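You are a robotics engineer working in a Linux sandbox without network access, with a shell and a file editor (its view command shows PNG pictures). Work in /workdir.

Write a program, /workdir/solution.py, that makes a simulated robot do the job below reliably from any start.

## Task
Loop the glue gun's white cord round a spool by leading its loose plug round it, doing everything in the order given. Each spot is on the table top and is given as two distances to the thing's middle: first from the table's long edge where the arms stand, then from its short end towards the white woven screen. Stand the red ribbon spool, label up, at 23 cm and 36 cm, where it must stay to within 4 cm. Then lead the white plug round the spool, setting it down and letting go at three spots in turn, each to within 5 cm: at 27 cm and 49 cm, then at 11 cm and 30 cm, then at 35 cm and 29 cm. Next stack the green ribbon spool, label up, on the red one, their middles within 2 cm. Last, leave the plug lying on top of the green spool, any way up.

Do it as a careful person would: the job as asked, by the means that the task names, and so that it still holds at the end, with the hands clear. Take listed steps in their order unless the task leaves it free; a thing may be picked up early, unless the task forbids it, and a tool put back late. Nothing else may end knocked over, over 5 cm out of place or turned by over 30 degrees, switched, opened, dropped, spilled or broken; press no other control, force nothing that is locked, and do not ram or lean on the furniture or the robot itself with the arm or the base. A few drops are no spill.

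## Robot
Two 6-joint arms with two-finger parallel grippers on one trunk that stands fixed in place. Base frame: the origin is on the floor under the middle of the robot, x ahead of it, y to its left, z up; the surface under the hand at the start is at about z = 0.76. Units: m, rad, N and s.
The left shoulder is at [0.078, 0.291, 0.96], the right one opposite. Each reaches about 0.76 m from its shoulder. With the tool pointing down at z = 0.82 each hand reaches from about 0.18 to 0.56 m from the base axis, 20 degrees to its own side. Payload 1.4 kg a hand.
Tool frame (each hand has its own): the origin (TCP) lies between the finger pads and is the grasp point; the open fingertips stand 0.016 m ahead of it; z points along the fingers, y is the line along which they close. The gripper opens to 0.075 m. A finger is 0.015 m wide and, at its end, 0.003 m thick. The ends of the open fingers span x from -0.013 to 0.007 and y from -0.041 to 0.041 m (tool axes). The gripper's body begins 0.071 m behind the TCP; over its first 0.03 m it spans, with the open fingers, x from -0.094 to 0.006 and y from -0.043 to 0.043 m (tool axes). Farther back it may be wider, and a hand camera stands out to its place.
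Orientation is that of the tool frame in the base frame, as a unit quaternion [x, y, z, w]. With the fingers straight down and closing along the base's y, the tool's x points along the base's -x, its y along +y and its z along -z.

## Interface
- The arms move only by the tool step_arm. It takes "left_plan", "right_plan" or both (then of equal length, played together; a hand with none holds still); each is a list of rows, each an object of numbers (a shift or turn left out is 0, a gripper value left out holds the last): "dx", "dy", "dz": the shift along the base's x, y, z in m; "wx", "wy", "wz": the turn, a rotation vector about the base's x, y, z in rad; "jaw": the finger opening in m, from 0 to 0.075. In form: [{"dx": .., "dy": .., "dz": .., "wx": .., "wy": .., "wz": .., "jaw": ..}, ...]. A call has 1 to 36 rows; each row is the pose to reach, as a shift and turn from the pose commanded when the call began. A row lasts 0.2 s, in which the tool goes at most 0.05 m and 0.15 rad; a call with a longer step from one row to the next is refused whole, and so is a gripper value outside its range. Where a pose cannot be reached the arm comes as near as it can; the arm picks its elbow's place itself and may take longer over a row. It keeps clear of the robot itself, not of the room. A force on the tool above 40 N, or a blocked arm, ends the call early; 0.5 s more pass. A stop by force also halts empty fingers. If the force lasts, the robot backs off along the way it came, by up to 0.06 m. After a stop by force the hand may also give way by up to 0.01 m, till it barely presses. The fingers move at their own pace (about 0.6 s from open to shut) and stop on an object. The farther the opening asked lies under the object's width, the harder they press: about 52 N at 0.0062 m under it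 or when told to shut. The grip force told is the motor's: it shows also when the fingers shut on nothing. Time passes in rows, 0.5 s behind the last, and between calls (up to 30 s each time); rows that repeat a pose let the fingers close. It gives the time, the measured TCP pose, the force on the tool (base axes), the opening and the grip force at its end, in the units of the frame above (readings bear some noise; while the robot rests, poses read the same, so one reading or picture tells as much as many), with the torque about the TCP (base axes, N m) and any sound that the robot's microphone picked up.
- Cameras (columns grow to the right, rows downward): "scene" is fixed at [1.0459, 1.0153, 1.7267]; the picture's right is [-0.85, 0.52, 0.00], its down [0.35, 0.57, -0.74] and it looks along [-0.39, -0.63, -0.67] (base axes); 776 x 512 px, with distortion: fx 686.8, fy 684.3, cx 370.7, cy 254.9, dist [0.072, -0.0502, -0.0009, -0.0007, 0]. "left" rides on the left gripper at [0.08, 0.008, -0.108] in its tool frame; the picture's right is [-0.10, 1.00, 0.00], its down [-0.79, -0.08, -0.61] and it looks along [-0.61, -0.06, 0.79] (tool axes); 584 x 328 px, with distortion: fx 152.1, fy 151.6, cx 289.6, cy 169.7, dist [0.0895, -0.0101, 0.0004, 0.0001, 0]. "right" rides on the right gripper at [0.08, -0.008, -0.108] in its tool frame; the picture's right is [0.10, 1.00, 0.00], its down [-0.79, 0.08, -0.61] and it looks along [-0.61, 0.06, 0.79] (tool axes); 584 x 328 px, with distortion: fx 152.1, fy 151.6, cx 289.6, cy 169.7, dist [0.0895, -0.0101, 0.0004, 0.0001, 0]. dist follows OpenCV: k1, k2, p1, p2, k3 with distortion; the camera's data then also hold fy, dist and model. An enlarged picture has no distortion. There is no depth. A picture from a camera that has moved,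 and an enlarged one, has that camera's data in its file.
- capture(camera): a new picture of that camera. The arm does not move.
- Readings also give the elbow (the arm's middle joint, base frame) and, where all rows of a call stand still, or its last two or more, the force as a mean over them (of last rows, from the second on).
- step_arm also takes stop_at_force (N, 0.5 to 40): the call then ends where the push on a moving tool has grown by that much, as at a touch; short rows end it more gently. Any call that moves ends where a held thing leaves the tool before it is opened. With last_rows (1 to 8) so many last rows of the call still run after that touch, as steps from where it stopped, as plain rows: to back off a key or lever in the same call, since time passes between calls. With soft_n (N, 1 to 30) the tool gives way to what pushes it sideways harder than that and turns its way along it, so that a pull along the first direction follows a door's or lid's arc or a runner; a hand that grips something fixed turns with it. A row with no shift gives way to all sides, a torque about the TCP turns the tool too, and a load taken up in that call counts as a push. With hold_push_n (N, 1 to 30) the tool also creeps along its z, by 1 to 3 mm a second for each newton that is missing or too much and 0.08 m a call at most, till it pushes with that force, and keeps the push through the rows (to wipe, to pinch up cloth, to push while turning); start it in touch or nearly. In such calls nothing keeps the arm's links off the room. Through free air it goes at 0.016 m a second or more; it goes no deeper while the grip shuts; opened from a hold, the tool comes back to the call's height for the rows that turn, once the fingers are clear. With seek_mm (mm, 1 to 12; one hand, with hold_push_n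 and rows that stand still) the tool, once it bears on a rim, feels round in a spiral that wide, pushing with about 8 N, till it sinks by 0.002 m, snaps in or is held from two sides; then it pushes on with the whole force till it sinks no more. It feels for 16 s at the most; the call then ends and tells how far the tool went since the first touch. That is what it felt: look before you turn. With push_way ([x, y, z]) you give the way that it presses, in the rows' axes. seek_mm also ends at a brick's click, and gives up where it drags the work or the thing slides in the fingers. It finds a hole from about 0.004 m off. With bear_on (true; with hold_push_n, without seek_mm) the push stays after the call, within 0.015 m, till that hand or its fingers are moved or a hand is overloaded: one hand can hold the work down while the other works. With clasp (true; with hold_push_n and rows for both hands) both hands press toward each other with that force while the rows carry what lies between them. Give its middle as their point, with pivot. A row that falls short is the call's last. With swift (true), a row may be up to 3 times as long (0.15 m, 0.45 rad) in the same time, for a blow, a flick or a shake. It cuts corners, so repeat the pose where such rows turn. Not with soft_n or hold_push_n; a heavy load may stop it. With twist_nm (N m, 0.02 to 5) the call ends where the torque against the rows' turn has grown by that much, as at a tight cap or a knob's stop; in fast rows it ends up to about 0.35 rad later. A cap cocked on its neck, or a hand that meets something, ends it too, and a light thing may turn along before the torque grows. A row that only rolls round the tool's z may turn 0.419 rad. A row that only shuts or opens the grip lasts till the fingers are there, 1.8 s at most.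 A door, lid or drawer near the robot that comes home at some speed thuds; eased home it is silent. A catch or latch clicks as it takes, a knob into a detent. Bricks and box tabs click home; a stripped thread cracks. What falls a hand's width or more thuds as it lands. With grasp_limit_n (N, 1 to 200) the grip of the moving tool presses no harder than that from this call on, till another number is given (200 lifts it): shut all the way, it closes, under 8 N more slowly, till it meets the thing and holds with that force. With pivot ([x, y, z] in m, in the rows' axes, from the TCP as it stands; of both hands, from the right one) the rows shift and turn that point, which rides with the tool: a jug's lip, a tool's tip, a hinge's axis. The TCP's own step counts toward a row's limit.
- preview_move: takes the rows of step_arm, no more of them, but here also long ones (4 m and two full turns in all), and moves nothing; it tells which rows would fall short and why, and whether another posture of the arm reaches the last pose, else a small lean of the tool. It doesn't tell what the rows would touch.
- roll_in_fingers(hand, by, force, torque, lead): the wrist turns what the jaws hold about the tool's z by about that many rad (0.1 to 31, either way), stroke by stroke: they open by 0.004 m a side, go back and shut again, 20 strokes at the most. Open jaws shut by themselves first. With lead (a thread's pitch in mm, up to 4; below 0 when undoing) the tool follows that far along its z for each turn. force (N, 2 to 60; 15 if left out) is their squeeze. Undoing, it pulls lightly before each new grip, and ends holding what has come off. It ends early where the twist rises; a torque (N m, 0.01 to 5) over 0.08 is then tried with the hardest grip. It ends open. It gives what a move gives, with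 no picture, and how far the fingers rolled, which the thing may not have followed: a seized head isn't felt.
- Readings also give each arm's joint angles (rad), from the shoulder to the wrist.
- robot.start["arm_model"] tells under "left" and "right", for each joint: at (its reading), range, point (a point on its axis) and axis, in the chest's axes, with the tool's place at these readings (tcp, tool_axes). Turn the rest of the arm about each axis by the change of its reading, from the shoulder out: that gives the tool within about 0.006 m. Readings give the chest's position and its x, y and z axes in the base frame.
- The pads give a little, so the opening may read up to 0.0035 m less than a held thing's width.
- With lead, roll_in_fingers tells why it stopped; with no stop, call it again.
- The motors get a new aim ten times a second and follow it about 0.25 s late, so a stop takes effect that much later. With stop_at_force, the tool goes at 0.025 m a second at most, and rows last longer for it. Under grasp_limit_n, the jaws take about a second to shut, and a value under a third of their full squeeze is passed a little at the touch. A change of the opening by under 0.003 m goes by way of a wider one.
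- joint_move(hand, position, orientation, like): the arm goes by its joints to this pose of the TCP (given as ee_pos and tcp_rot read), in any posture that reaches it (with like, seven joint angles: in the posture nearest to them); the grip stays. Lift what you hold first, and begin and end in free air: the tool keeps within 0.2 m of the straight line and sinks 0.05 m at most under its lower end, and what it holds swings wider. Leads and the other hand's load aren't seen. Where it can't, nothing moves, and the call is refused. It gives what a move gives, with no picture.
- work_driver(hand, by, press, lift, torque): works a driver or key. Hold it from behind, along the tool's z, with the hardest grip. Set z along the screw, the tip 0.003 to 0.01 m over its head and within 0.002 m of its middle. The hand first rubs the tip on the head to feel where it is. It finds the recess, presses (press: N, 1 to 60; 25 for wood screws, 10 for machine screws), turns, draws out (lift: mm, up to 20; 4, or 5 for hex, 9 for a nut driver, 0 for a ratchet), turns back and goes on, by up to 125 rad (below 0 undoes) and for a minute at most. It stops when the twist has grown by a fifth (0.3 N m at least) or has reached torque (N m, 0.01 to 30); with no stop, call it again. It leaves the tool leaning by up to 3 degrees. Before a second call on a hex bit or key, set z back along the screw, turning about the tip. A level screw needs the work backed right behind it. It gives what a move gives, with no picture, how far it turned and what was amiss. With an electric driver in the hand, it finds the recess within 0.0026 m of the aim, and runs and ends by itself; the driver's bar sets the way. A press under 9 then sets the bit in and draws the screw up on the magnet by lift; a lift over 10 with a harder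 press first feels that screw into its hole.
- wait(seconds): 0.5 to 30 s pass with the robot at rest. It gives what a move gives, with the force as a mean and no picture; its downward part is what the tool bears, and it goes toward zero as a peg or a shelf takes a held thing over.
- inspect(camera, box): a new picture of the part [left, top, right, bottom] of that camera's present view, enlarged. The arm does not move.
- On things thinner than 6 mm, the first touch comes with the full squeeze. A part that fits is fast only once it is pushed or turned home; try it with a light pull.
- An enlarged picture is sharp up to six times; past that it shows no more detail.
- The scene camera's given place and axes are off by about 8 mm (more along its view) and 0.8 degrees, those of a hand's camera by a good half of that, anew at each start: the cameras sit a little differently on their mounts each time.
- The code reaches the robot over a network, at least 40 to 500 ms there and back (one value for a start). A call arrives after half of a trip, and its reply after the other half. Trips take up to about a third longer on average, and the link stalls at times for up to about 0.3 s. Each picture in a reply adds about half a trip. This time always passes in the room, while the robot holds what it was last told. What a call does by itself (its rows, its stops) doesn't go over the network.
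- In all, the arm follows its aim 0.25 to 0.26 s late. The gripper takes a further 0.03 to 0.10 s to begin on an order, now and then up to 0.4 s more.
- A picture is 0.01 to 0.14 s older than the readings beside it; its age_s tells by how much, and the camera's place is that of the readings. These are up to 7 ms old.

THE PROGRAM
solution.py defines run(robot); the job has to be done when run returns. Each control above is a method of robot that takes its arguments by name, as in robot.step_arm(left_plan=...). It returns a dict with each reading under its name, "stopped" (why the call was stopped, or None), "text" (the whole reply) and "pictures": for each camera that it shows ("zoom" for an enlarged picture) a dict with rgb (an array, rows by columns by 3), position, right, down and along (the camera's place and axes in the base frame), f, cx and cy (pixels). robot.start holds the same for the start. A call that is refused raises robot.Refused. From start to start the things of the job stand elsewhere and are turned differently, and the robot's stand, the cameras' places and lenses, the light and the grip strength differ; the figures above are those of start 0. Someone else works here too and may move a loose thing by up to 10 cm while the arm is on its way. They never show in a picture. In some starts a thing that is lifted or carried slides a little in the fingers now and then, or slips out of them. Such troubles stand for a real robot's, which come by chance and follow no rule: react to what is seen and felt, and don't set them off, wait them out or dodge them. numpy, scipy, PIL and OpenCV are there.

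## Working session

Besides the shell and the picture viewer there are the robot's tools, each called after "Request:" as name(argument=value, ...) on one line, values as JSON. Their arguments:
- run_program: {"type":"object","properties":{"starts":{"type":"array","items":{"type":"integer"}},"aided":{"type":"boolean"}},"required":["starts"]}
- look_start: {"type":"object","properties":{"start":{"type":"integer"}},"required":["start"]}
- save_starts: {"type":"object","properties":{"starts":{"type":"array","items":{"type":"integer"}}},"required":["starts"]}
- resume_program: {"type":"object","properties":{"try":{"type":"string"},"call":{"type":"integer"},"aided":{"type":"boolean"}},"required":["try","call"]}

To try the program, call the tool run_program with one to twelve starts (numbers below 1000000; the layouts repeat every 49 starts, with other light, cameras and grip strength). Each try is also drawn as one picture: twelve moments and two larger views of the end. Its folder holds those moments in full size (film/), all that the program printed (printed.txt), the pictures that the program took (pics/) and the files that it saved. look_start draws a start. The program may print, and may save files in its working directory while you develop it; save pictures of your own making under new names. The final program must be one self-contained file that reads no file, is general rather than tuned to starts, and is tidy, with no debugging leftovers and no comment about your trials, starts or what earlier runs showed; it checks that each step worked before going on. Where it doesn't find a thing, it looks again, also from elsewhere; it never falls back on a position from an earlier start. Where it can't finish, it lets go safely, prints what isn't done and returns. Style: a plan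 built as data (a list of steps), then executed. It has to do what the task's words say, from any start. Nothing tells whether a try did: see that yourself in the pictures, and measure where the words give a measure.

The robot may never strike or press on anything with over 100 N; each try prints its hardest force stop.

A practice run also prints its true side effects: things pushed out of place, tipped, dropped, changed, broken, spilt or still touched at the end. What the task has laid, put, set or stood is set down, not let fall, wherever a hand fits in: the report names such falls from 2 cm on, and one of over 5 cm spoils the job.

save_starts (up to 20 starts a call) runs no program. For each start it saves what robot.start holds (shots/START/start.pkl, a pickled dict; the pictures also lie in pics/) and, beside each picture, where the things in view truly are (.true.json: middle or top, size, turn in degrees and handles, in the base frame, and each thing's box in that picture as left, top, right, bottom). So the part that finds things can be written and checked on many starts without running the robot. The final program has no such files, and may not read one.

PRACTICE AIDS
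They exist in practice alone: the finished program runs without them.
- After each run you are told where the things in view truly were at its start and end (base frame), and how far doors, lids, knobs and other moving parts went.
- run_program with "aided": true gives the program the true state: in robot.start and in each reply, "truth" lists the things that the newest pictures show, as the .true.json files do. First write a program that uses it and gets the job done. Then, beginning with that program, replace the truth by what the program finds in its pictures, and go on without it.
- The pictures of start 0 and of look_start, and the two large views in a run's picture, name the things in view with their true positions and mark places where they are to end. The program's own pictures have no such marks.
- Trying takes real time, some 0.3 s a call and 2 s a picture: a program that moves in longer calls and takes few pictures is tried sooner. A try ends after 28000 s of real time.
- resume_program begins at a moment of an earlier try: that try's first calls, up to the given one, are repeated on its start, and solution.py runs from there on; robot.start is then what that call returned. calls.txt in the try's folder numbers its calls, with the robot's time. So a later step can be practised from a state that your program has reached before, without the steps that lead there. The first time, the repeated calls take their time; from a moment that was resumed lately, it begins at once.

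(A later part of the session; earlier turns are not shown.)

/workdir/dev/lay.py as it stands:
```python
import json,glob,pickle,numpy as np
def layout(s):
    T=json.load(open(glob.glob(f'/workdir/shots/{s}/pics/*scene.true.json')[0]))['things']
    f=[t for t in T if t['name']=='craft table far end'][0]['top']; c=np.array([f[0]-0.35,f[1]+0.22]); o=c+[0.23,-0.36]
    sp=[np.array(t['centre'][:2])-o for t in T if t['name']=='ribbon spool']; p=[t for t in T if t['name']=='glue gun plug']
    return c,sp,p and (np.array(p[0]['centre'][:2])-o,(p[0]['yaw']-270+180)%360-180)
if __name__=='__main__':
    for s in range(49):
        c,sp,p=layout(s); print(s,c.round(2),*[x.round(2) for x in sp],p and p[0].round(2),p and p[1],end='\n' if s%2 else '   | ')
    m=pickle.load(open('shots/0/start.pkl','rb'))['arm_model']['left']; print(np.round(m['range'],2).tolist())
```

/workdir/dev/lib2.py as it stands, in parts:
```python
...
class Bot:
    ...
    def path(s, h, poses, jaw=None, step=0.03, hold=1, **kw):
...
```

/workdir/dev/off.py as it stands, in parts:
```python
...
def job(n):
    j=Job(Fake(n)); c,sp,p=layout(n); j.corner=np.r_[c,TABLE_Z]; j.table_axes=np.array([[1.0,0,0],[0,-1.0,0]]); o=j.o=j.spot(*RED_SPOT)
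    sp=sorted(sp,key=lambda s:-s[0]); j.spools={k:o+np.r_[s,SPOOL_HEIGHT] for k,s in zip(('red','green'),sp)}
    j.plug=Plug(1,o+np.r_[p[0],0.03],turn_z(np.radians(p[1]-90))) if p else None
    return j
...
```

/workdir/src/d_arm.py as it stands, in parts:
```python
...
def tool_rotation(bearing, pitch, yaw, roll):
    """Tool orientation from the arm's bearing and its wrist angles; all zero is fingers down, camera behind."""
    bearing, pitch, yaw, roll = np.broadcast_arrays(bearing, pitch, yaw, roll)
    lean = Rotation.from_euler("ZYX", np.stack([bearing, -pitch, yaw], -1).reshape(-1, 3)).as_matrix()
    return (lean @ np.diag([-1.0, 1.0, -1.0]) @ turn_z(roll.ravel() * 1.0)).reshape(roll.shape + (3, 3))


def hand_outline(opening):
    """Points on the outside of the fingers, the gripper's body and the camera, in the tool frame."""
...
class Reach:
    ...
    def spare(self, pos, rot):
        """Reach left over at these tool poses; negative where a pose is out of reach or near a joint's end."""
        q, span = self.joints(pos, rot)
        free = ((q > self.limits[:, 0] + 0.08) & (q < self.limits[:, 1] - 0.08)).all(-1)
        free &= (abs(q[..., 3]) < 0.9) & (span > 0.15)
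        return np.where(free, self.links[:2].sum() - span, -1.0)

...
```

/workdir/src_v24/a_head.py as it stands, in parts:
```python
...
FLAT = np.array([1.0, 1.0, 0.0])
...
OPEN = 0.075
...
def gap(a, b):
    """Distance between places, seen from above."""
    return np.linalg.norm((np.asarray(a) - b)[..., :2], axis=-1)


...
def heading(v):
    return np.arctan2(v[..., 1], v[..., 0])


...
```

```bash
cd /workdir && ls runs | tr '\n' ' '; cat dev/ph.py dev/stages.py dev/pk.py dev/fits.py dev/lib2.py; python3 dev/ph.py '026_*'
```

```text
018_start11 018_start13 018_start44 018_start45 018_start48 018_start6 019_start0 020_start0 020_start10 021_start0 021_start10 021_start12 021_start13 021_start18 021_start22 021_start37 021_start39 021_start4 021_start43 021_start46 021_start48 022_start4 023_start37 023_start4 024_start18 024_start22 024_start37 024_start39 024_start4 024_start43 025_start51 025_start63 025_start65 025_start66 025_start72 025_start74 025_start76 025_start79 025_start82 025_start84 025_start90 025_start95 026_start49 026_start59 026_start61 026_start65 026_start66 026_start72 026_start76 026_start82 026_start95 026_start97 """compact log: ph.py 024_4 ..."""
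import sys,re,glob
for a in sys.argv[1:]:
  for r in sorted(glob.glob('/workdir/runs/'+a.replace('_','_start'))):
    out=['==',r.split('/')[-1]]; n=dict(F=0,P=0,G=0,S=0,T=0)
    for l in open(r+'/log.txt'):
        l=re.sub(r'\s+',' ',l).strip().replace('[ ','[').replace(' ]',']')
        for k,w in (('F','FIND'),('P','PLUG'),('G','opening'),('S','spool'),('T','TEXT')): n[k]+=l.startswith(w)
        m=re.match(r'(\S+) plug \[(\S+) (\S+) (\S+)\] (\S+) (\S+) (.*) call (\d+)',l)
        if m:
            sp=' '.join('(%.1f,%.1f%s)'%(float(x),float(y),'' if abs(float(z)-1.7)<.3 or abs(float(z)-5.1)<.3 else ' z'+z) for x,y,z in re.findall(r'\[(\S+) (\S+) (\S+)\]',m[7]) if abs(float(y))<20)
            if not m[1].endswith('.h') or m[1].startswith('end'):
                out.append('\n %s P(%.1f,%.1f,%.1f) h%.0f t%s %s c%s %s'%(m[1],*map(float,m.groups()[1:5]),m[6],sp,m[8],' '.join(k+str(v) for k,v in n.items() if v))); n=dict.fromkeys(n,0)
        if l.startswith(('STOP','UNFIN','CRASH','goal error','bias')): out.append(l[:80])
    print(*out)
import sys; sys.path.insert(0,'/workdir/dev')
from sheet import *
import glob
for f in ('a_head','b_view'): exec(open(f'/workdir/src/{f}.py').read())
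ims=[];L=[]; tags=sys.argv[1].split(',')
for r in sum([sorted(glob.glob('/workdir/runs/'+a.replace('_','_start'))) for a in sys.argv[2:]],[]):
  D=data(r); l=open(r+'/log.txt').readline(); o=np.array(l[l.index('[')+1:l.index(']')].split(),float)
  for t in tags:
    d=[d for d in D if d['cam']=='scene' and d['tag']==t]
    if not d: ims.append(np.zeros((10,10,3))); L.append(''); continue
    d=d[-1]; v=View(d['pic']); im=v.rgb
    if not d['zoom']:
        c=v.project(o+[0.08,-0.08,0.02]).astype(int); im=np.pad(v.rgb,((200,200),(200,200),(0,0)))[c[1]+200-100:c[1]+200+100,c[0]+200-150:c[0]+200+150]
    ims.append(im); L.append(r.split('/')[-1].replace('start','')+' '+t)
n=len(tags) if len(tags)>2 else 6 if len(ims)>8 else 4
n=n if n<7 else (n+1)//2
sheet(ims,w=min(400,1900//n),cols=n,labels=L,aspect=0.66)
"""pk.py 021_46:2,3 021_12:5,6 -> sheet of recorded pictures"""
import sys; sys.path.insert(0,'/workdir/dev')
from sheet import *
ims=[];L=[]
for a in sys.argv[1:]:
    r,k=a.split(':'); D=data('/workdir/runs/'+r.replace('_','_start'))
    for i in map(int,k.split(',')): ims.append(D[i]['pic']['rgb']); L.append(f'{r} {i}')
n=min(len(ims),3 if len(ims)<7 else 4); sheet(ims,w=1400//max(n,3),cols=n,labels=L,aspect=0.58)
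"""fits.py 023_4:3,4 ... : close-ups of recorded plug fits"""
from tp import *
ims=[];L=[]
for a in sys.argv[1:]:
    run,idx=a.split(':'); D=data(glob.glob('/workdir/runs/'+run.replace('_','_start'))[0])
    for i in eval('['+idx+']'):
        d=D[i]; v=View(d['pic'],d['shift']); f=d['fit'][0]
        e=EdgeMap(v,f[1],0.045); im=np.ascontiguousarray(cv2.resize(v.sample(e.points)[0],None,fx=2,fy=2)); im=np.clip((im-im.mean())*1.4+150,0,255).astype(np.uint8)
        p,w,l=plug_outline(f[1][None],f[2][None],v.position)
        for q in e.pixels(p[0][l[0]>0]): cv2.circle(im,tuple((q*2+0.5).round().astype(int)),1,(255,0,0),-1)
        ims.append(im); L.append(f'{run}:{i} {f[0]:.2f}')
sheet(ims,w=280,cols=min(5,len(ims)),aspect=1,labels=L)
def tool_rot(bearing, pitch, yaw, roll):
    """Tool orientation from the arm's bearing and its three wrist angles (all zero: down, camera to the robot)."""
    angles = np.stack(np.broadcast_arrays(bearing, -pitch, yaw), -1)
    lean = Rot.from_euler('ZYX', angles.reshape(-1, 3)).as_matrix().reshape(angles.shape + (3,))
    spin = Rot.from_rotvec(np.reshape(roll, (-1, 1)) * UP).as_matrix().reshape(np.shape(roll) + (3, 3))
    return lean @ np.diag([-1., 1, -1]) @ spin

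def wrist_angles(arm, pos, rot):
    q = arm.angles(pos, rot)[0]
    w = pos + rot @ arm.wrist - arm.base
    z = rot[..., 2]
    b = np.arctan2(w[..., 1], w[..., 0])
    pitch = np.arctan2(z[..., 0] * np.cos(b) + z[..., 1] * np.sin(b), -z[..., 2])
    return np.stack([b, pitch, q[..., 3], q[..., 4]], -1)

def rz(a):
    return Rot.from_rotvec(np.multiply.outer(a, UP)).as_matrix()

class Bot:
    def __init__(s, robot):
        s.r = robot; s.last = robot.start; s.f = open('log.txt', 'w')
        s.arms = {h: Arm(robot.start['arm_model'][h], np.array(robot.start['chest position'])) for h in ('left', 'right')}
        s.data = []
    def log(s, *a):
        print(*a, file=s.f); s.f.flush()
    def pose(s, h):
        return np.array(s.last[h + '_ee_pos']), Rot.from_quat(s.last[h + '_tcp_rot']).as_matrix()
    def path(s, h, poses, jaw=None, step=0.03, hold=1, **kw):
        arm = s.arms[h]; way = []
        p0, R0 = s.pose(h)
        for p1, R1 in poses:
            a0, a1 = wrist_angles(arm, p0, R0), wrist_angles(arm, np.asarray(p1), R1)
            fine = np.linspace(0, 1, 21)
            rs = Rot.from_matrix(tool_rot(*(a0 + np.outer(fine, a1 - a0)).T))
            turn = (rs[1:] * rs[:-1].inv()).magnitude().max() * 20
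            n = int(max(1, np.ceil(max(np.linalg.norm(p1 - p0) / step, turn / 0.12))))
            way += [(p0 + (p1 - p0) * i / n, tool_rot(*(a0 + (a1 - a0) * i / n))) for i in range(1, n + 1)]
            p0, R0 = np.asarray(p1), R1
        way += [way[-1]] * hold
        p0, R0 = s.pose(h)
        while way:
            rows = []
            for p, R in way[:36]:
                w = Rot.from_matrix(R @ R0.T).as_rotvec()
                if np.linalg.norm(w) > 2.8: break
                rows.append(dict(zip(('dx', 'dy', 'dz', 'wx', 'wy', 'wz'), map(float, np.r_[p - p0, w]))))
                if jaw is not None: rows[-1]['jaw'] = jaw
            s.last = s.r.step_arm(**{h + '_plan': rows}, **kw)
            p0, R0 = way[len(rows) - 1]; way = way[len(rows):]
            if s.last['stopped']: break
        p, R = poses[-1]; p1, R1 = s.pose(h)
        s.log(h, 't', s.last['time_s'], 'to', np.round(p, 3), 'err', np.round((p1 - p) * 1000, 1), np.round(np.degrees(Rot.from_matrix(R1 @ R.T).as_rotvec()), 1), 'F', s.last[h + '_ft_force'], 'op', s.last[h + '_opening'], s.last[h + '_grasp_force'], s.last['stopped'], s.last.get('sound', ''))
    def go(s, h, p, R, **kw): s.path(h, [(np.asarray(p, float), R)], **kw)
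    def settle(s, h, p, R, tol=0.0015, **kw):
        for i in range(3):
            s.go(h, p, R, **kw)
            if np.linalg.norm(s.pose(h)[0] - p) < tol: break
    def jaw(s, h, w, **kw):
        s.last = s.r.step_arm(**{h + '_plan': [{'jaw': w}] * 2}, **kw)
        s.log(h, 'jaw', w, s.last[h + '_opening'], s.last[h + '_grasp_force'], s.last['stopped'])
    def truth(s):
        r = s.r.capture(camera='scene'); s.scene = r['pictures']['scene']
        s.T = r['truth']
        s.log('   TRUTH', [(t['name'][-5:], t['centre'], t['yaw'], t['tilt']) for t in s.T if t['name'] in ('ribbon spool', 'glue gun plug')])
        return s.T
    def zoom(s, cam, X, half, tag=''):
        if cam == 'scene': p = s.r.start['pictures']['scene']
        else:
            P, R = s.pose(cam); p = dict(s.r.start['pictures'][cam]); P0 = np.array(s.r.start[cam + '_ee_pos']); R0 = Rot.from_quat(s.r.start[cam + '_tcp_rot']).as_matrix()
            for k in ('right', 'down', 'along'): p[k] = R @ R0.T @ p[k]
            p['position'] = P + R @ R0.T @ (p['position'] - P0)
        u, v = proj(p, X); H, W = p['rgb'].shape[:2]
        hv = min(p['f'] * half / ((X - p['position']) @ p['along']), H / 2 - 1); hu = hv * W / H
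        u = np.clip(u, hu, W - hu); v = np.clip(v, hv, H - hv)
        r = s.r.inspect(camera=cam, box=[int(u - hu), int(v - hv), int(u + hu), int(v + hv)])
        s.data.append(dict(cam=cam, tag=tag, pic=r['pictures']['zoom'], truth=r.get('truth'), pose=None if cam == 'scene' else s.pose(cam), opening=None if cam == 'scene' else s.last[cam + '_opening']))
        return r
== 026_start49 goal error [-1. 0.6 0.] bias [0.0031 -0.0166 0.] [-0.0031 0.0166 0.] 
 red P(18.0,-10.9,2.0) h-114 t1 (-0.6,0.8) c104 F2 P2 G3 S15 
 s1 P(2.3,-12.7,2.0) h-105 t2 (-0.6,0.8) c143 F2 P2 G1 
 s2 P(-12.9,6.5,2.0) h-130 t2 (-0.6,0.8) c182 F1 P1 G1 
 s3 P(12.5,7.5,2.0) h-122 t2 (-0.6,0.8) c229 F2 P2 G1 
 stacked P(12.5,7.5,2.0) h-122 t2 (-0.6,0.8) (-0.2,0.8) c266 G1 S9 
 end.h P(-0.6,0.8,8.9) h-149 t5 (-0.6,0.7) (-0.1,0.7) c303 G1 S1 
 end P(-1.3,0.6,8.3) h-137 t43 (-0.6,0.7) (-0.1,0.7) c330 F4 P4 S3
== 026_start59 goal error [0.7 -0.4 0.] bias [-0.0045 0.0035 0.] [0.0045 -0.0035 0.] 
 red P(23.4,-14.2,2.0) h12 t0 (1.2,-0.9) c116 F1 P1 G3 S16 T1 
 s1 P(5.7,-13.2,1.8) h47 t65 (1.2,-0.9) c206 F3 P3 G2 
 s2 P(-11.5,4.1,1.8) h88 t90 (1.2,-0.9) c246 F1 P1 G1 
 s3 P(13.1,6.5,1.5) h-9 t80 (1.2,-0.9) c346 F3 P3 G2 
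 stacked P(13.1,6.5,1.5) h-9 t80 (1.2,-0.9) (1.5,-0.6) c499 G4 S42 
 end.h P(1.9,-0.5,8.3) h174 t91 (1.3,-0.9) (1.6,-0.7) c538 G1 S1 
 end P(2.6,-0.9,8.8) h101 t90 (1.3,-0.9) (1.6,-0.7) c565 F4 P3 S3
== 026_start61 goal error [-0.4 0.4 0.] bias [-0.0027 -0.0041 0.] [0.0027 0.0041 0.] 
 red P(21.1,-9.7,2.0) h82 t1 (0.4,0.1) c101 F1 P1 G3 S13 
 s1 P(4.6,-13.0,2.0) h72 t17 (0.4,0.1) c153 F3 P3 G1 
 s2 P(-12.2,5.6,2.0) h48 t16 (0.4,0.1) c193 F1 P1 G1 
 s3 P(12.6,7.2,1.9) h42 t20 (0.4,0.1) c245 F2 P2 G1 
 stacked P(12.6,7.2,1.9) h42 t20 (0.4,0.1) (0.4,-0.1) c277 G1 S7 
 end.h P(-1.2,-1.1,8.7) h50 t21 (0.4,0.1) (0.5,-0.1) c313 G1 S1 
 end P(-0.6,-0.8,8.6) h53 t32 (0.4,0.1) (0.5,-0.1) c340 F4 P4 S3
== 026_start65 goal error [-0.4 1. 0.] bias [0.0036 -0.0057 0.] [-0.0036 0.0057 0.] 
 red P(23.5,-11.4,2.0) h-103 t0 (0.7,0.4) c114 F2 P2 G3 S15 
 s1 P(2.3,-12.8,2.0) h-99 t19 (0.7,0.4) c182 F5 P5 G1 
 s2 P(-13.0,6.7,2.0) h-123 t19 (0.7,0.4) c222 F1 P1 G1 
 s3 P(13.1,8.8,2.0) h-133 t27 (0.7,0.4) c272 F2 P2 G1 
 stacked P(13.1,8.8,2.0) h-133 t27 (0.0,0.8) (0.4,0.8) c324 G2 S10 
 end.h P(0.8,2.1,8.6) h-125 t27 (0.0,0.8) (0.4,0.9) c362 G1 S1 UNFINISHED the green spool was not found 
 end P(-0.1,3.3,2.0) h-115 t18 (-7.5,8.0) (-3.0,5.0 z3.5) c499 F10 P8 G1 S26
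== 026_start66 goal error [-0.5 -0.1 0.] bias [-0.0042 0.0065 0.] [0.0042 -0.0065 0.] 
 red P(24.5,-9.5,2.0) h-20 t3 (-0.7,-0.3) c105 F2 P2 G3 S13 STOP step_arm stopped in row 8 (right hand): the held thing left the tool; the c STOP step_arm stopped in row 5 (right hand): the held thing left the tool; the c UNFINISHED the plug would not stay at its spot 
 end P(24.8,-13.8,2.0) h-1 t3 (-0.7,-0.3) c332 F14 P12 G6 T5
== 026_start72 goal error [-0.3 -0.2 0.] bias [-0.0028 -0.0073 0.] [0.0028 0.0073 0.] 
 red P(23.0,-11.1,2.0) h-33 t0 (-0.4,-1.1) c120 F2 P2 G3 S14 
 s1 P(5.0,-16.0,2.0) h-11 t8 (-4.2,-0.8) c172 F2 P2 G1 
 s2 P(-12.4,4.6,2.0) h-32 t6 (-3.5,-1.3) c219 F1 P1 G1 
 s3 P(13.9,5.9,2.0) h-41 t8 (-3.5,-1.3) c266 F1 P1 G1 
 stacked P(13.9,5.9,2.0) h-41 t8 (-0.5,-1.4) (-0.3,-1.5) c318 G2 S11 
 end.h P(0.3,-1.5,8.8) h-33 t10 (-0.4,-1.4) (-0.3,-1.5) c355 G1 S1 
 end.h P(-2.0,-0.4,8.7) h-20 t24 (-0.4,-1.4) (-0.2,-1.5) c404 F4 P4 G1 S4 
 end P(-2.0,-0.5,8.7) h-21 t24 (-0.4,-1.4) (-0.2,-1.5) c431 F4 P4 S3
== 026_start76 goal error [-0.2 -0.5 0.] bias [-0.0023 0.0025 0.] [0.0023 -0.0025 0.] 
 red P(22.1,-15.8,2.0) h-113 t9 (-1.0,-0.5) c116 F1 P1 G3 S14 
 s1 P(3.2,-14.1,2.0) h-126 t17 (-1.0,-0.5) c159 F2 P2 G1 
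 s2 P(-11.8,5.8,2.0) h-150 t15 (-1.0,-0.5) c200 F1 P1 G1 
 s3 P(14.0,7.6,2.0) h-144 t18 (-1.0,-0.5) c253 F2 P2 G1 
 stacked P(14.0,7.6,2.0) h-144 t18 (-1.0,-0.5) (-1.0,-0.6) c289 G1 S8 
 end.h P(1.6,1.7,7.6) h-147 t21 (-1.0,-0.5) (-0.9,-0.6) c320 G1 S1 
 end.h P(-1.5,0.3,8.9) h-119 t3 (-1.1,-0.5) (-1.0,-0.6) c367 F4 P4 G1 S4 
 end P(-2.0,-0.8,8.4) h-110 t47 (-1.1,-0.5) (-1.0,-0.6) c394 F4 P4 S3
== 026_start82 goal error [-0.4 1.5 0.] bias [0.0024 -0.0109 0.] [-0.0024 0.0109 0.] 
 red P(19.9,-10.6,2.0) h114 t1 (0.4,0.9) c105 F1 P1 G3 S15 
 s1 P(6.6,-11.1,2.0) h133 t3 (-0.6,0.8) c195 F4 P4 G2 
 s2 P(-12.3,6.3,2.0) h107 t4 (-0.6,0.8) c233 F1 P1 G1 
 s3 P(12.3,9.7,2.0) h91 t0 (-0.6,0.8) c273 F1 P1 G1 
 stacked P(12.3,9.7,2.0) h91 t0 (-0.6,0.8) (-0.2,0.3) c308 G1 S8 
 end.h P(0.2,-1.1,8.8) h111 t8 (-0.6,0.8) (-0.1,0.3) c340 G1 S1 
 end P(1.1,0.5,8.6) h89 t50 (-0.6,0.8) (-0.1,0.3) c367 F4 P4 S3
== 026_start95 goal error [-0.5 -0.7 0.] bias [-0.0065 0.0103 0.] [0.0065 -0.0103 0.] 
 red P(10.9,-9.5,2.0) h-82 t0 (-0.0,-1.7) c104 F1 P1 G3 S13 
 s1 P(3.1,-16.0,2.0) h-77 t4 (-0.0,-1.7) c156 F2 P2 G1 
 s2 P(-12.5,5.4,2.0) h-97 t0 (-0.0,-1.7) c197 F1 P1 G1 
 s3 P(12.0,7.4,2.0) h-109 t1 (-0.0,-1.7) c248 F2 P2 G1 
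 stacked P(12.0,7.4,2.0) h-109 t1 (-0.1,-1.7) (-0.1,-1.7) c279 G1 S7 
 end.h P(-0.5,-0.1,8.9) h-94 t4 (-0.0,-1.7) (-0.0,-1.7) c316 G1 S1 
 end P(-0.4,-0.7,8.6) h-82 t32 (-0.0,-1.7) (-0.0,-1.8) c343 F4 P4 S3
== 026_start97 goal error [-0.9 0.1 0.] bias [0.0001 -0.0068 0.] [-0.0001 0.0068 0.] 
 red P(21.6,-10.7,2.0) h-56 t0 (-0.5,-0.5) c114 F2 P2 G3 S15 
 s1 P(2.7,-14.9,1.9) h-35 t19 (-0.5,-0.5) c161 F2 P2 G1 
 s2 P(-13.2,6.3,2.0) h-61 t18 (-0.5,-0.5) c206 F1 P1 G1 
 s3 P(10.4,6.5,2.0) h-59 t8 (-0.5,-0.4) c290 F2 P2 G2 
 stacked P(10.4,6.5,2.0) h-59 t8 (-0.5,-0.4) (-0.4,-0.7) c321 G1 S7 
 end.h P(-0.5,-0.9,8.8) h-53 t11 (-0.5,-0.4) (-0.4,-0.7) c357 G1 S1 
 end P(0.3,-1.7,8.3) h-47 t44 (-0.5,-0.4) (-0.3,-0.7) c384 F4 P4 S3
```

```bash
cd /workdir && python3 dev/stages.py s1,s2,s3,end 026_82 026_95 026_61 026_49 && df -h /workdir | tail -1
```

```text
/dev/vda        252G  4.6G   77G   6% /
```

View /workdir/dev/a.png

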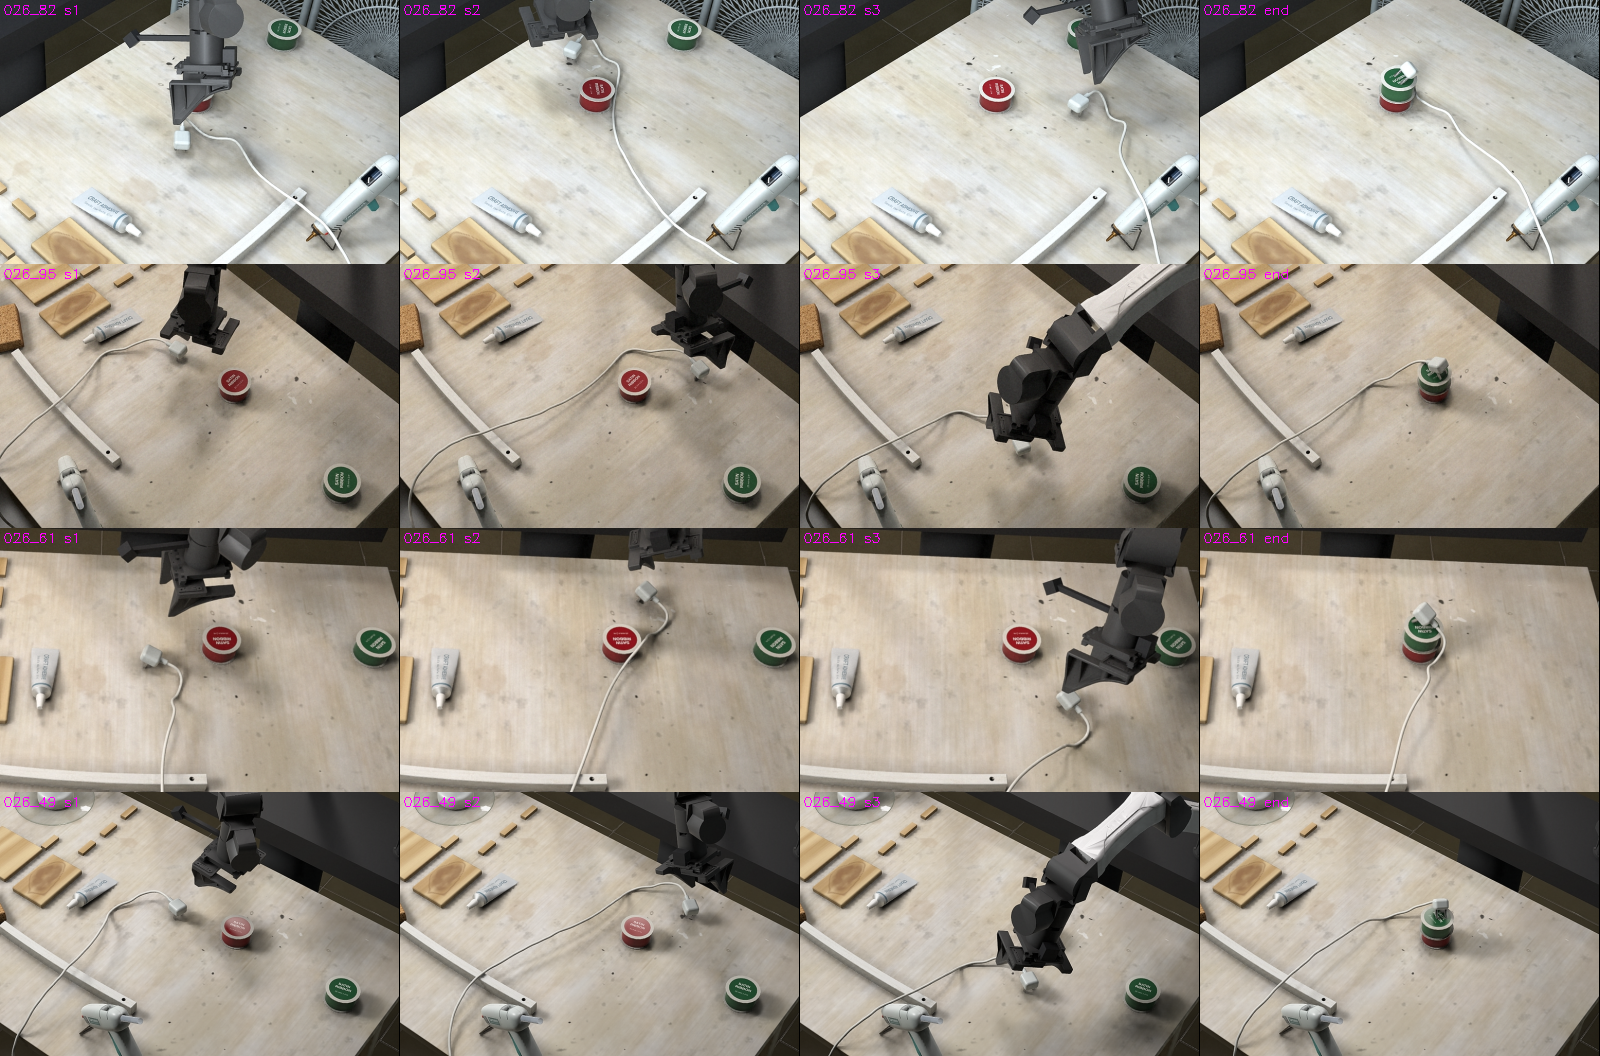

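```bash
cd /workdir && awk '/STEP lead the plug to the first/,0' runs/026_start66/log.txt | cut -c1-190 | head -90; head -3 runs/026_start66/log.txt
```

```text
STEP lead the plug to the first spot call 105
   FIND 0.49 [25.3 -9.7  1.6] -14/-5/-7 el47 | [24.5 -9.5  2. ] -20.0 3 i 28 call 108
     heights -20.0 -14.0 -23.0 miss 0.0067 [0.5092 0.4035]
   PLUG 0.41 [25.1 -9.6  1.2] -16/-2/-10 el44 | [24.5 -9.5  2. ] -20.0 3 i 29 call 111
  plan left 3.6833 [-63.  11. -29.  -0.]
  plan right 3.3602 [-57.   6.  34.   9.]
   TRACK 0.27 [24.8 -9.1  1.1] -20/-1/-6 el17 | [24.5 -9.5  2. ] -20.0 3 i 30 call 114
  down -0.0078 0.0003 -0.0112
   TRACK 0.18 [26.4 -8.7  1.3] -19/-4/-6 el1 | [24.7 -9.4  2. ] -20.0 3 i 31 call 126
  opening 0.0 [ 0.0018 -0.0023  0.0022] level -0.0028
  miss [-0.2126 -0.046  -0.    ]
   FIND 0.45 [27.1 -9.1  2.5] -26/-6/2 el41 | [26.4 -8.   2. ] -27.0 3 i 32 call 135
     heights 1.0 -4.0 -3.0 miss 0.0033 [0.4664 0.5023]
   PLUG 0.48 [27.  -8.8  3. ] -26/-2/-0 el42 | [26.4 -8.   2. ] -27.0 3 i 33 call 138
  plan left 10.54 [-34.  -0.  -0.  -0.]
  plan right 7.2439 [-63.  17.  46.  26.]
   FIND 0.46 [27.3 -7.6  1.2] -19/-5/11 el48 | [26.4 -8.   2. ] -27.0 3 i 34 call 143
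     heights -15.0 -18.0 -12.0 miss 0.005 [0.4635 0.5088]
   PLUG 0.49 [26.  -8.6  3. ] -21/-2/5 el37 | [26.4 -8.   2. ] -27.0 3 i 35 call 146
  plan right 4.3739 [-57.   6.  46.   9.]
   TRACK 0.04 [27.  -8.1  0.9] -25/-1/-8 el20 | [26.4 -8.   2. ] -27.0 3 i 36 call 149
  miss [-0.225  -0.0445 -0.    ]
   FIND 0.41 [27.2 -9.2  2.4] -27/-6/1 el46 | [26.4 -8.   2. ] -27.0 3 i 37 call 154
     heights 2.0 -6.0 -3.0 miss 0.0027 [0.4064 0.4629]
   PLUG 0.43 [27.  -8.8  3. ] -27/-4/-1 el42 | [26.4 -8.   2. ] -27.0 3 i 38 call 157
  plan left 10.54 [-34.  -0.  -0.  -0.]
  plan right 7.2284 [-63.  17.  46.  26.]
   FIND 0.36 [27.2 -7.6  1.2] -21/-2/57 el46 | [26.4 -8.   2. ] -27.0 3 i 39 call 162
     heights -13.0 -20.0 -11.0 miss 0.0066 [0.3603 0.455 ]
   PLUG 0.41 [26.  -8.6  3.1] -22/-1/7 el37 | [26.4 -8.   2. ] -27.0 3 i 40 call 165
  plan right 4.4089 [-57.   6.  46.  17.]
   TRACK 0.07 [26.7 -8.1  1.1] -25/5/-5 el20 | [26.4 -8.   2. ] -27.0 3 i 41 call 168
  down -0.0183 0.0009 -0.0112
   TRACK 0.27 [28.  -6.9  1. ] -26/3/-5 el-2 | [26.4 -8.   2. ] -27.0 3 i 42 call 183
   TEXT right hand oached as far as the arm can: row 2 (row 2: the arm is stretched; short by 0.006 m and 0.0 rad)
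   TEXT right hand ached as far as the arm can: row 2 (row 2: the arm is stretched; short by 0.01 m and 0.017 rad)
   TEXT right hand oached as far as the arm can: row 1 (row 1: the arm is stretched; short by 0.004 m and 0.0 rad)
   TEXT right hand oached as far as the arm can: row 1 (row 1: the arm is stretched; short by 0.004 m and 0.0 rad)
  opening 0.0379 [-0.0064 -0.0088 -0.0088] level -0.0133
   INHAND grip [-0.7  0.1  0.4] -32.0 6 0.0379 i 43
   STOP step_arm stopped in row 8 (right hand): the held thing left the tool; the commanded pose is now the measured one
   WAY 0 r [ 17.4 -12.1   1.8] off [9.  5.4 3.8] 3 0.0027
   INHAND down [-3.4  1.7  4.6] -5.0 0 0.0027 i 44
   HELD [ 17.4 -12.1   1.8] 0.003
s1.h plug [ 23.4 -12.4   2. ] -5.0 0 [-0.7 -0.3  1.7] [ 0.1 28.6  1.7] call 192 t 360.9
   FIND 0.60 [ 23.6 -12.7   2.2] -4/4/-13 el50 | [ 23.4 -12.4   2. ] -5.0 0 i 46 call 197
     heights -15.0 -9.0 -23.0 miss 0.0075 [0.6024 0.4965]
   PLUG 0.55 [ 22.4 -12.9   3.1] -4/4/-10 el49 | [ 23.4 -12.4   2. ] -5.0 0 i 47 call 200
  miss [-0.1892 -0.0024 -0.    ]
  plan left 2.3539 [-57.  -0. -23.  -0.]
  plan right 1.3368 [-52.   6.  11.  -0.]
   TRACK 0.27 [ 23.5 -12.3   1.2] -3/-4/-5 el26 | [ 23.4 -12.4   2. ] -5.0 0 i 48 call 203
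  down -0.0155 0.0001 -0.015
   TRACK 0.31 [ 24.7 -11.6   1.7] -7/-4/-5 el-1 | [ 23.4 -12.4   2. ] -5.0 0 i 49 call 216
  opening 0.0 [-0.0016 -0.003  -0.0055] level -0.0105
  miss [-0.1835 -0.0102 -0.    ]
   FIND 0.54 [ 24.9 -13.2   1.6] 1/2/-3 el51 | [ 24.5 -13.4   2. ] -1.0 2 i 50 call 223
     heights -15.0 -14.0 -20.0 miss 0.0076 [0.5407 0.36  ]
   PLUG 0.45 [ 23.3 -13.7   3. ] 1/-0/-4 el44 | [ 24.5 -13.4   2. ] -1.0 2 i 51 call 226
  plan left 3.2771 [-57.  -0. -34.  -0.]
  plan right 1.5246 [-52.  -0.  17.  -0.]
   TRACK 0.27 [ 24.9 -13.1   1.1] -0/3/-5 el25 | [ 24.5 -13.4   2. ] -1.0 2 i 52 call 229
  down 0.0056 -0.0001 -0.0087
   TRACK 0.11 [ 25.6 -12.4   1.5] 2/-8/-5 el9 | [ 24.5 -13.4   2. ] -1.0 2 i 53 call 237
  opening 0.0 [ 0.0025 -0.0003 -0.0005] level 0.0106
  miss [-0.1938  0.0033 -0.    ]
   FIND 0.52 [ 25.5 -12.8   1.8] -2/-4/-8 el51 | [ 25.3 -12.6   2. ] -5.0 4 i 54 call 245
     heights -14.0 -13.0 -38.0 miss 0.0051 [0.6127 0.239 ]
   PLUG 0.43 [ 24.2 -13.2   3. ] -2/0/-4 el44 | [ 25.3 -12.6   2. ] -5.0 4 i 55 call 248
  plan left 4.2391 [-57.  -0. -46.  -0.]
  plan right 2.0601 [-57.  -6.  17.  -0.]
   TRACK 0.04 [ 25.5 -12.5   1.2] -4/-6/-5 el22 | [ 25.3 -12.6   2. ] -5.0 4 i 56 call 251
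  miss [-0.2075  0.0014 -0.    ]
   FIND 0.56 [ 25.6 -12.8   1.6] -2/-4/-8 el48 | [ 25.3 -12.6   2. ] -5.0 4 i 57 call 254
     heights -18.0 -14.0 -21.0 miss 0.0053 [0.5591 0.3029]
   PLUG 0.40 [ 25.5 -12.7   1.3] -3/-3/-7 el44 | [ 25.3 -12.6   2. ] -5.0 4 i 58 call 257
  plan left 5.2622 [-63.  -0. -46.  -0.]
  plan right 2.6658 [-57.  -0.  29.  -0.]
   TRACK 0.29 [ 26.  -12.2   1. ] -5/-1/-7 el18 | [ 25.3 -12.6   2. ] -5.0 4 i 59 call 260
  down -0.0192 0.0005 -0.0118
   TRACK 0.18 [ 27.3 -11.6   1.5] -8/1/-5 el-3 | [ 25.3 -12.6   2. ] -5.0 4 i 60 call 275
  opening 0.0358 [0.0033 0.0014 0.0095] level -0.0142
   INHAND grip [-0.2 -1.   0.2] -3.0 3 0.0358 i 61
   WAY 0 r [ 22.9 -12.8   7.9] off [ 2.6  1.1 -2.3] 4 0.0358
   STOP step_arm stopped in row 5 (right hand): the held thing left the tool; the commanded pose is now the measured one
   WAY 1 r [ 15.3 -13.7   6.8] off [-8.  -0.4 -1.2] 2 0.0048
   INHAND down [-0.4 -1.1  9.9] 4.0 1 0.0048 i 62
   HELD [ 15.3 -13.7   6.8] 0.005
s1.h plug [ 24.  -15.1   2. ] 4.0 1 [-0.7 -0.3  1.7] [ 0.1 28.6  1.7] call 285 t 539.6
   FIND -0.05 [ 20.2 -16.9   2.2] 91/-27/-63 el62 | [ 24.  -15.1   2. ] 4.0 1 i 64 call 290
origin [0.48 0.09 0.76]
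STEP measure the table call 0
corner [0.2448 0.4491 0.76  ] 0.0027
```

```bash
cd /workdir && cat dev/off.py dev/off2.py dev/far.py dev/resume.py dev/tp.py; ls shots | wc -l
```

```text
import sys,glob,pickle,json; sys.path.insert(0,'/workdir/dev')
from lay import layout
exec(''.join(open(f'/workdir/src/{f}.py').read() for f in ('a_head','b_view','c_plug','d_arm','e_job')))
def note(*a): pass
class Fake:
    def __init__(s,n): s.start=pickle.load(open(f'/workdir/shots/{n}/start.pkl','rb'))
def job(n):
    j=Job(Fake(n)); c,sp,p=layout(n); j.corner=np.r_[c,TABLE_Z]; j.table_axes=np.array([[1.0,0,0],[0,-1.0,0]]); o=j.o=j.spot(*RED_SPOT)
    sp=sorted(sp,key=lambda s:-s[0]); j.spools={k:o+np.r_[s,SPOOL_HEIGHT] for k,s in zip(('red','green'),sp)}
    j.plug=Plug(1,o+np.r_[p[0],0.03],turn_z(np.radians(p[1]-90))) if p else None
    return j
def txt(p): return '--' if p is None else '%s%2.0f'%(p[0].name[0],np.degrees(np.arccos(-p[1][2,2])))
if __name__=='__main__':
  for n in range(49):
    j=job(n); H=SPOOL_HEIGHT; out=[n,j.corner[:2].round(2)]
    if len(j.spools)<2: print(n,'?'); continue
    out+=[txt(j.plan_spool('green',j.spot(*s,H))) for s in ((0.2,0.36),(0.16,0.4))]
    j.spools['green']=j.spot(*HANDOVER_SPOT,H); out+=['aside',txt(j.plan_spool('green',j.spot(*ASIDE_SPOT,H)))]
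    j.spools['green']=j.spot(*ASIDE_SPOT,H); out+=['red',txt(j.plan_spool('red',j.spot(*RED_SPOT,H)))]
    print(*out,end='\n' if n%2 else '  |  ')
import sys; sys.path.insert(0,'/workdir/dev')
from off import *
import time
seen={}
for n in range(49):
    j=job(n); seen.setdefault(tuple(j.corner[:2].round(2)),n)
for c,n in sorted(seen.items()):
    j=job(n); H=SPOOL_HEIGHT
    for k,step in enumerate(PLAN[7:9]+[None]):
        j.spools={'red':j.spot(*RED_SPOT,H),'green':j.spot(*ASIDE_SPOT,H) if step else j.spot(*RED_SPOT,2*H)}
        out=[]
        for h in range(-180,180,30):
            j.plug=Plug(1,j.spot(*PLUG_SPOTS[k],0.03),turn_z(np.radians(h-90)))
            if step: route=step[2]['route']; places,turns=[j.spot(*r[:3]) for r in route],np.radians([r[3] for r in route])
            else:
                top=j.spools['green']; places=top+np.array([(j.plug.centre-top)*FLAT+0.07*UP,0.1*UP+[-0.07,0.04,0],0.01*UP,0*UP]); turns=np.zeros(4)
            t=time.time(); cs=[j.plan_carry(hd,places,turns) for hd in j.hands]; b=min(cs,key=lambda c:c.cost)
            out.append('%s%.1f'%(b.hand.name[0],b.cost))
        print(c,k,*out,'t%.2f'%(time.time()-t))
import pickle,numpy as np
for f in('a_head','b_view','d_arm'): exec(open(f'src/{f}.py').read())
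S=pickle.load(open('shots/0/start.pkl','rb')); R=Reach(S['arm_model']['right'],np.array(S['chest position']))
for rel in [(-0.22,-0.48,0.36),(-0.22,-0.48,0.3),(-0.16,-0.54,0.33),(-0.2,-0.3,0.25),(-0.15,-0.3,0.25),(-0.2,-0.1,0.12),(-0.2,0.1,0.04),(-0.16,0.1,0.04)]:
    out=[]
    for cx in(0.15,0.25):
        for cy in(0.4,0.5):
            p=np.array([cx+0.23+rel[0],cy-0.36+rel[1],0.76+rel[2]]); ok=[]
            for pit in np.arange(-0.9,1.3,0.1):
                r=tool_rotation(heading(p-R.base),pit,0,np.array([-1.5,0,1.5])); P=p+np.zeros((3,1))
                if ((R.spare(P,r)>0)&(R.room(P,r)>0.005)).all(): ok.append(round(pit,1))
            out.append(f'{min(ok):.1f}..{max(ok):.1f}' if ok else 'none')
    print(rel,out)

def resumed(robot,layout):
    class R: pass
    robot=_Rec(robot)
    robot.start=_pickle.load(open(f'/workdir/shots/{layout}/start.pkl','rb'))
    j=Job(robot); j.link.reading=robot.wait(seconds=0.5)
    for h in j.hands: h.aim=h.pose()
    return robot,j
def snap(j,tag):
    r=j.link.robot.capture(camera='scene'); _DATA[-1]['tag']=tag
    t=_TRUTH['plug']; note(tag,'plug',t['centre'],t['yaw'],t['tilt'],[x['centre'] for x in r['truth'] if x['name']=='ribbon spool'],[(x['centre'],x['yaw']) for x in r['truth'] if x['name'] in('hot glue gun','wooden slat')],'call',j.link.robot.n)
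import os; os.environ['OMP_NUM_THREADS']='1'
from plugset import *
import time
_s=open('/workdir/src/c_plug.py').read()
for _r in os.environ.get('SUB','').split(';'):
    if _r: _a,_b=_r.split('=>'); assert _a in _s,_a; _s=_s.replace(_a,_b)
exec(_s); cv2.setNumThreads(1)
def view_of(d):
    v=View(d['pic']); pos,rot=d['pose']; v.hide(pos+hand_solids(d['opening'])@rot.T); return v
def draw(v,c,R_,edges=False):
    e=EdgeMap(v,c,0.05); im=np.ascontiguousarray(cv2.resize(v.sample(e.points)[0],None,fx=2,fy=2)); im=np.clip((im-im.mean())*1.5+150,0,255).astype(np.uint8)
    if edges: im=np.dstack([cv2.resize(np.hypot(e.sharp[...,0],e.sharp[...,1]),None,fx=2,fy=2)*255]*3).astype(np.uint8)
    p,w,l=plug_outline(c[None],R_[None],v.position)
    for q in e.pixels(p[0][l[0]>0]): cv2.circle(im,tuple((q*2+0.5).round().astype(int)),1,(255,0,0),-1)
    return im
def one(d,within=0.04):
    v=view_of(d); t=d['t']; C=np.array(t['centre']); lev=TABLE_Z+(0 if C[2]<0.80 else 0.068 if C[2]>0.83 else 0.034)
    t0=time.time(); s,c,R_=find_plug(v,C+[0.01,-0.01,0.005],within,lev)
    e=(s,gap(c,C)*1000,(c[2]-C[2])*1000,np.degrees(min(wrap(heading(R_[:,1])-np.radians(t['yaw']+90)),wrap(heading(R_[:,0])-np.radians(t['yaw'])),key=abs)),np.degrees(np.arccos(R_[2,2]))-t['tilt'],time.time()-t0)
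    return e,c,R_
def load(pat):
    return [d for d in items(pat,lambda d:d['zoom'] and 'plug' in d['tag'] and d['opening']>0.055) if gap(d['t']['centre'],d['pose'][0])<0.1 and unit(np.array(d['pic']['position'])-d['t']['centre'])[2]>float(os.environ.get('STEEP',0))]
if __name__=='__main__':
    I=load(sys.argv[1])[::int(sys.argv[2])]; r=[one(d) for d in I]; E=np.array([x[0] for x in r])
    bad=(E[:,1]>25)|(abs(E[:,3])>20)|(abs(E[:,4])>25); print(len(I),'bad',bad.sum(),'median',np.median(abs(E),0).round(2),'score pct',np.percentile(E[~bad,0],[0,10,50]).round(2),'bad scores',E[bad,0].round(2))
    k=list(np.nonzero(bad)[0][:16]); k+=list(np.nonzero(~bad)[0])[:24-len(k)]
    sheet([draw(view_of(I[i]),*r[i][1:],edges=len(sys.argv)>3) for i in k],w=240,cols=8,aspect=1,labels=[I[i]['name']+' %.2f %.0f %.0f'%(E[i,0],E[i,3],E[i,4]) for i in k])
49
```

```bash
cd /workdir && cat > dev/far2.py <<'E'
import sys; sys.path.insert(0,'/workdir/dev')
from off import *
j=job(17); h=j.hands[1]; R=h.reach; print(R.base,R.stand_off,R.links,R.wrist,R.limits)
for lean in range(30,75,5):
    out=[]
    for z in (0.785,0.79,0.795,0.80):
        r=np.arange(0.5,0.85,0.001); pos=R.base*FLAT+np.c_[r,0*r,z+0*r]; rot=tool_rotation(0*r,np.radians(lean),0,0)
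        out.append(r[R.spare(pos,rot)>0.002].max().round(3))
    rot=tool_rotation(0,np.radians(lean),0,0)
    print(lean,*out,'lowest',(hand_outline(OPEN)@rot.T)[:,2].min().round(3),[ (hand_outline(OPEN)@tool_rotation(0,np.radians(lean),0,np.radians(a)).T)[:,2].min().round(3) for a in (20,30,45,60,90)])
rows=[]
for n in range(49):
    j=job(n)
    if j.plug is None: continue
    d=[gap(j.plug.centre,h.reach.base) for h in j.hands]
    rows.append((round(min(d),3),n,np.round(d,3),round(np.degrees(heading(j.plug.rot[:,1]))),[round(np.degrees(heading(j.plug.centre-h.reach.base))) for h in j.hands]))
for r in sorted(rows,key=lambda r:-r[0])[:14]: print(*r)
E
python3 dev/far2.py; cat dev/lay.py
```

```text
[ 0.06   -0.2999  0.96  ] 0.020026232796010315 [0.26401299 0.25230939 0.07392918] [-4.40553908e-02 -2.89130955e-05 -1.66373966e-01] [[-1.53613075  2.05924925]
 [-0.2048407   2.8145793 ]
 [-1.29592627  1.77585373]
 [-1.53589     1.53589   ]
 [-2.05949     2.05949   ]]
30 0.613 0.612 0.612 0.611 lowest -0.017 [np.float64(-0.024), np.float64(-0.027), np.float64(-0.031), np.float64(-0.033), np.float64(-0.034)]
35 0.633 0.633 0.632 0.632 lowest -0.017 [np.float64(-0.025), np.float64(-0.028), np.float64(-0.032), np.float64(-0.035), np.float64(-0.036)]
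40 0.653 0.653 0.652 0.652 lowest -0.017 [np.float64(-0.025), np.float64(-0.029), np.float64(-0.034), np.float64(-0.037), np.float64(-0.038)]
45 0.672 0.672 0.671 0.671 lowest -0.016 [np.float64(-0.026), np.float64(-0.03), np.float64(-0.035), np.float64(-0.039), np.float64(-0.04)]
50 0.689 0.689 0.689 0.689 lowest -0.016 [np.float64(-0.026), np.float64(-0.03), np.float64(-0.036), np.float64(-0.04), np.float64(-0.041)]
55 0.705 0.705 0.705 0.705 lowest -0.018 [np.float64(-0.026), np.float64(-0.031), np.float64(-0.037), np.float64(-0.041), np.float64(-0.042)]
60 0.72 0.72 0.72 0.72 lowest -0.03 [np.float64(-0.026), np.float64(-0.031), np.float64(-0.037), np.float64(-0.041), np.float64(-0.043)]
65 0.732 0.732 0.732 0.733 lowest -0.042 [np.float64(-0.037), np.float64(-0.031), np.float64(-0.037), np.float64(-0.042), np.float64(-0.043)]
70 0.742 0.742 0.743 0.743 lowest -0.054 [np.float64(-0.049), np.float64(-0.042), np.float64(-0.037), np.float64(-0.042), np.float64(-0.044)]
0.727 17 [0.732 0.727] -20 [-25, 24]
0.71 2 [0.718 0.71 ] 63 [-25, 24]
0.71 16 [0.71  0.732] -103 [-23, 26]
0.704 23 [0.704 0.729] -33 [-23, 27]
0.702 35 [0.719 0.702] -19 [-26, 24]
0.7 27 [0.716 0.7  ] -113 [-26, 24]
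0.696 25 [0.696 0.718] -130 [-23, 27]
0.692 14 [0.695 0.692] -43 [-26, 25]
0.681 33 [0.695 0.681] 114 [-27, 25]
0.678 31 [0.729 0.678] -19 [-30, 21]
0.675 41 [0.675 0.708] 33 [-23, 29]
0.673 43 [0.696 0.673] 49 [-28, 24]
0.668 28 [0.679 0.668] -104 [-27, 25]
0.662 36 [0.677 0.662] 73 [-28, 25]
import json,glob,pickle,numpy as np
def layout(s):
    T=json.load(open(glob.glob(f'/workdir/shots/{s}/pics/*scene.true.json')[0]))['things']
    f=[t for t in T if t['name']=='craft table far end'][0]['top']; c=np.array([f[0]-0.35,f[1]+0.22]); o=c+[0.23,-0.36]
    sp=[np.array(t['centre'][:2])-o for t in T if t['name']=='ribbon spool']; p=[t for t in T if t['name']=='glue gun plug']
    return c,sp,p and (np.array(p[0]['centre'][:2])-o,(p[0]['yaw']-270+180)%360-180)
if __name__=='__main__':
    for s in range(49):
        c,sp,p=layout(s); print(s,c.round(2),*[x.round(2) for x in sp],p and p[0].round(2),p and p[1],end='\n' if s%2 else '   | ')
    m=pickle.load(open('shots/0/start.pkl','rb'))['arm_model']['left']; print(np.round(m['range'],2).tolist())
```

```bash
cd /workdir && python3 dev/pk.py 026_66:30,31,42,43,48,49,52,53,60,61
```

```text
(no output)
```

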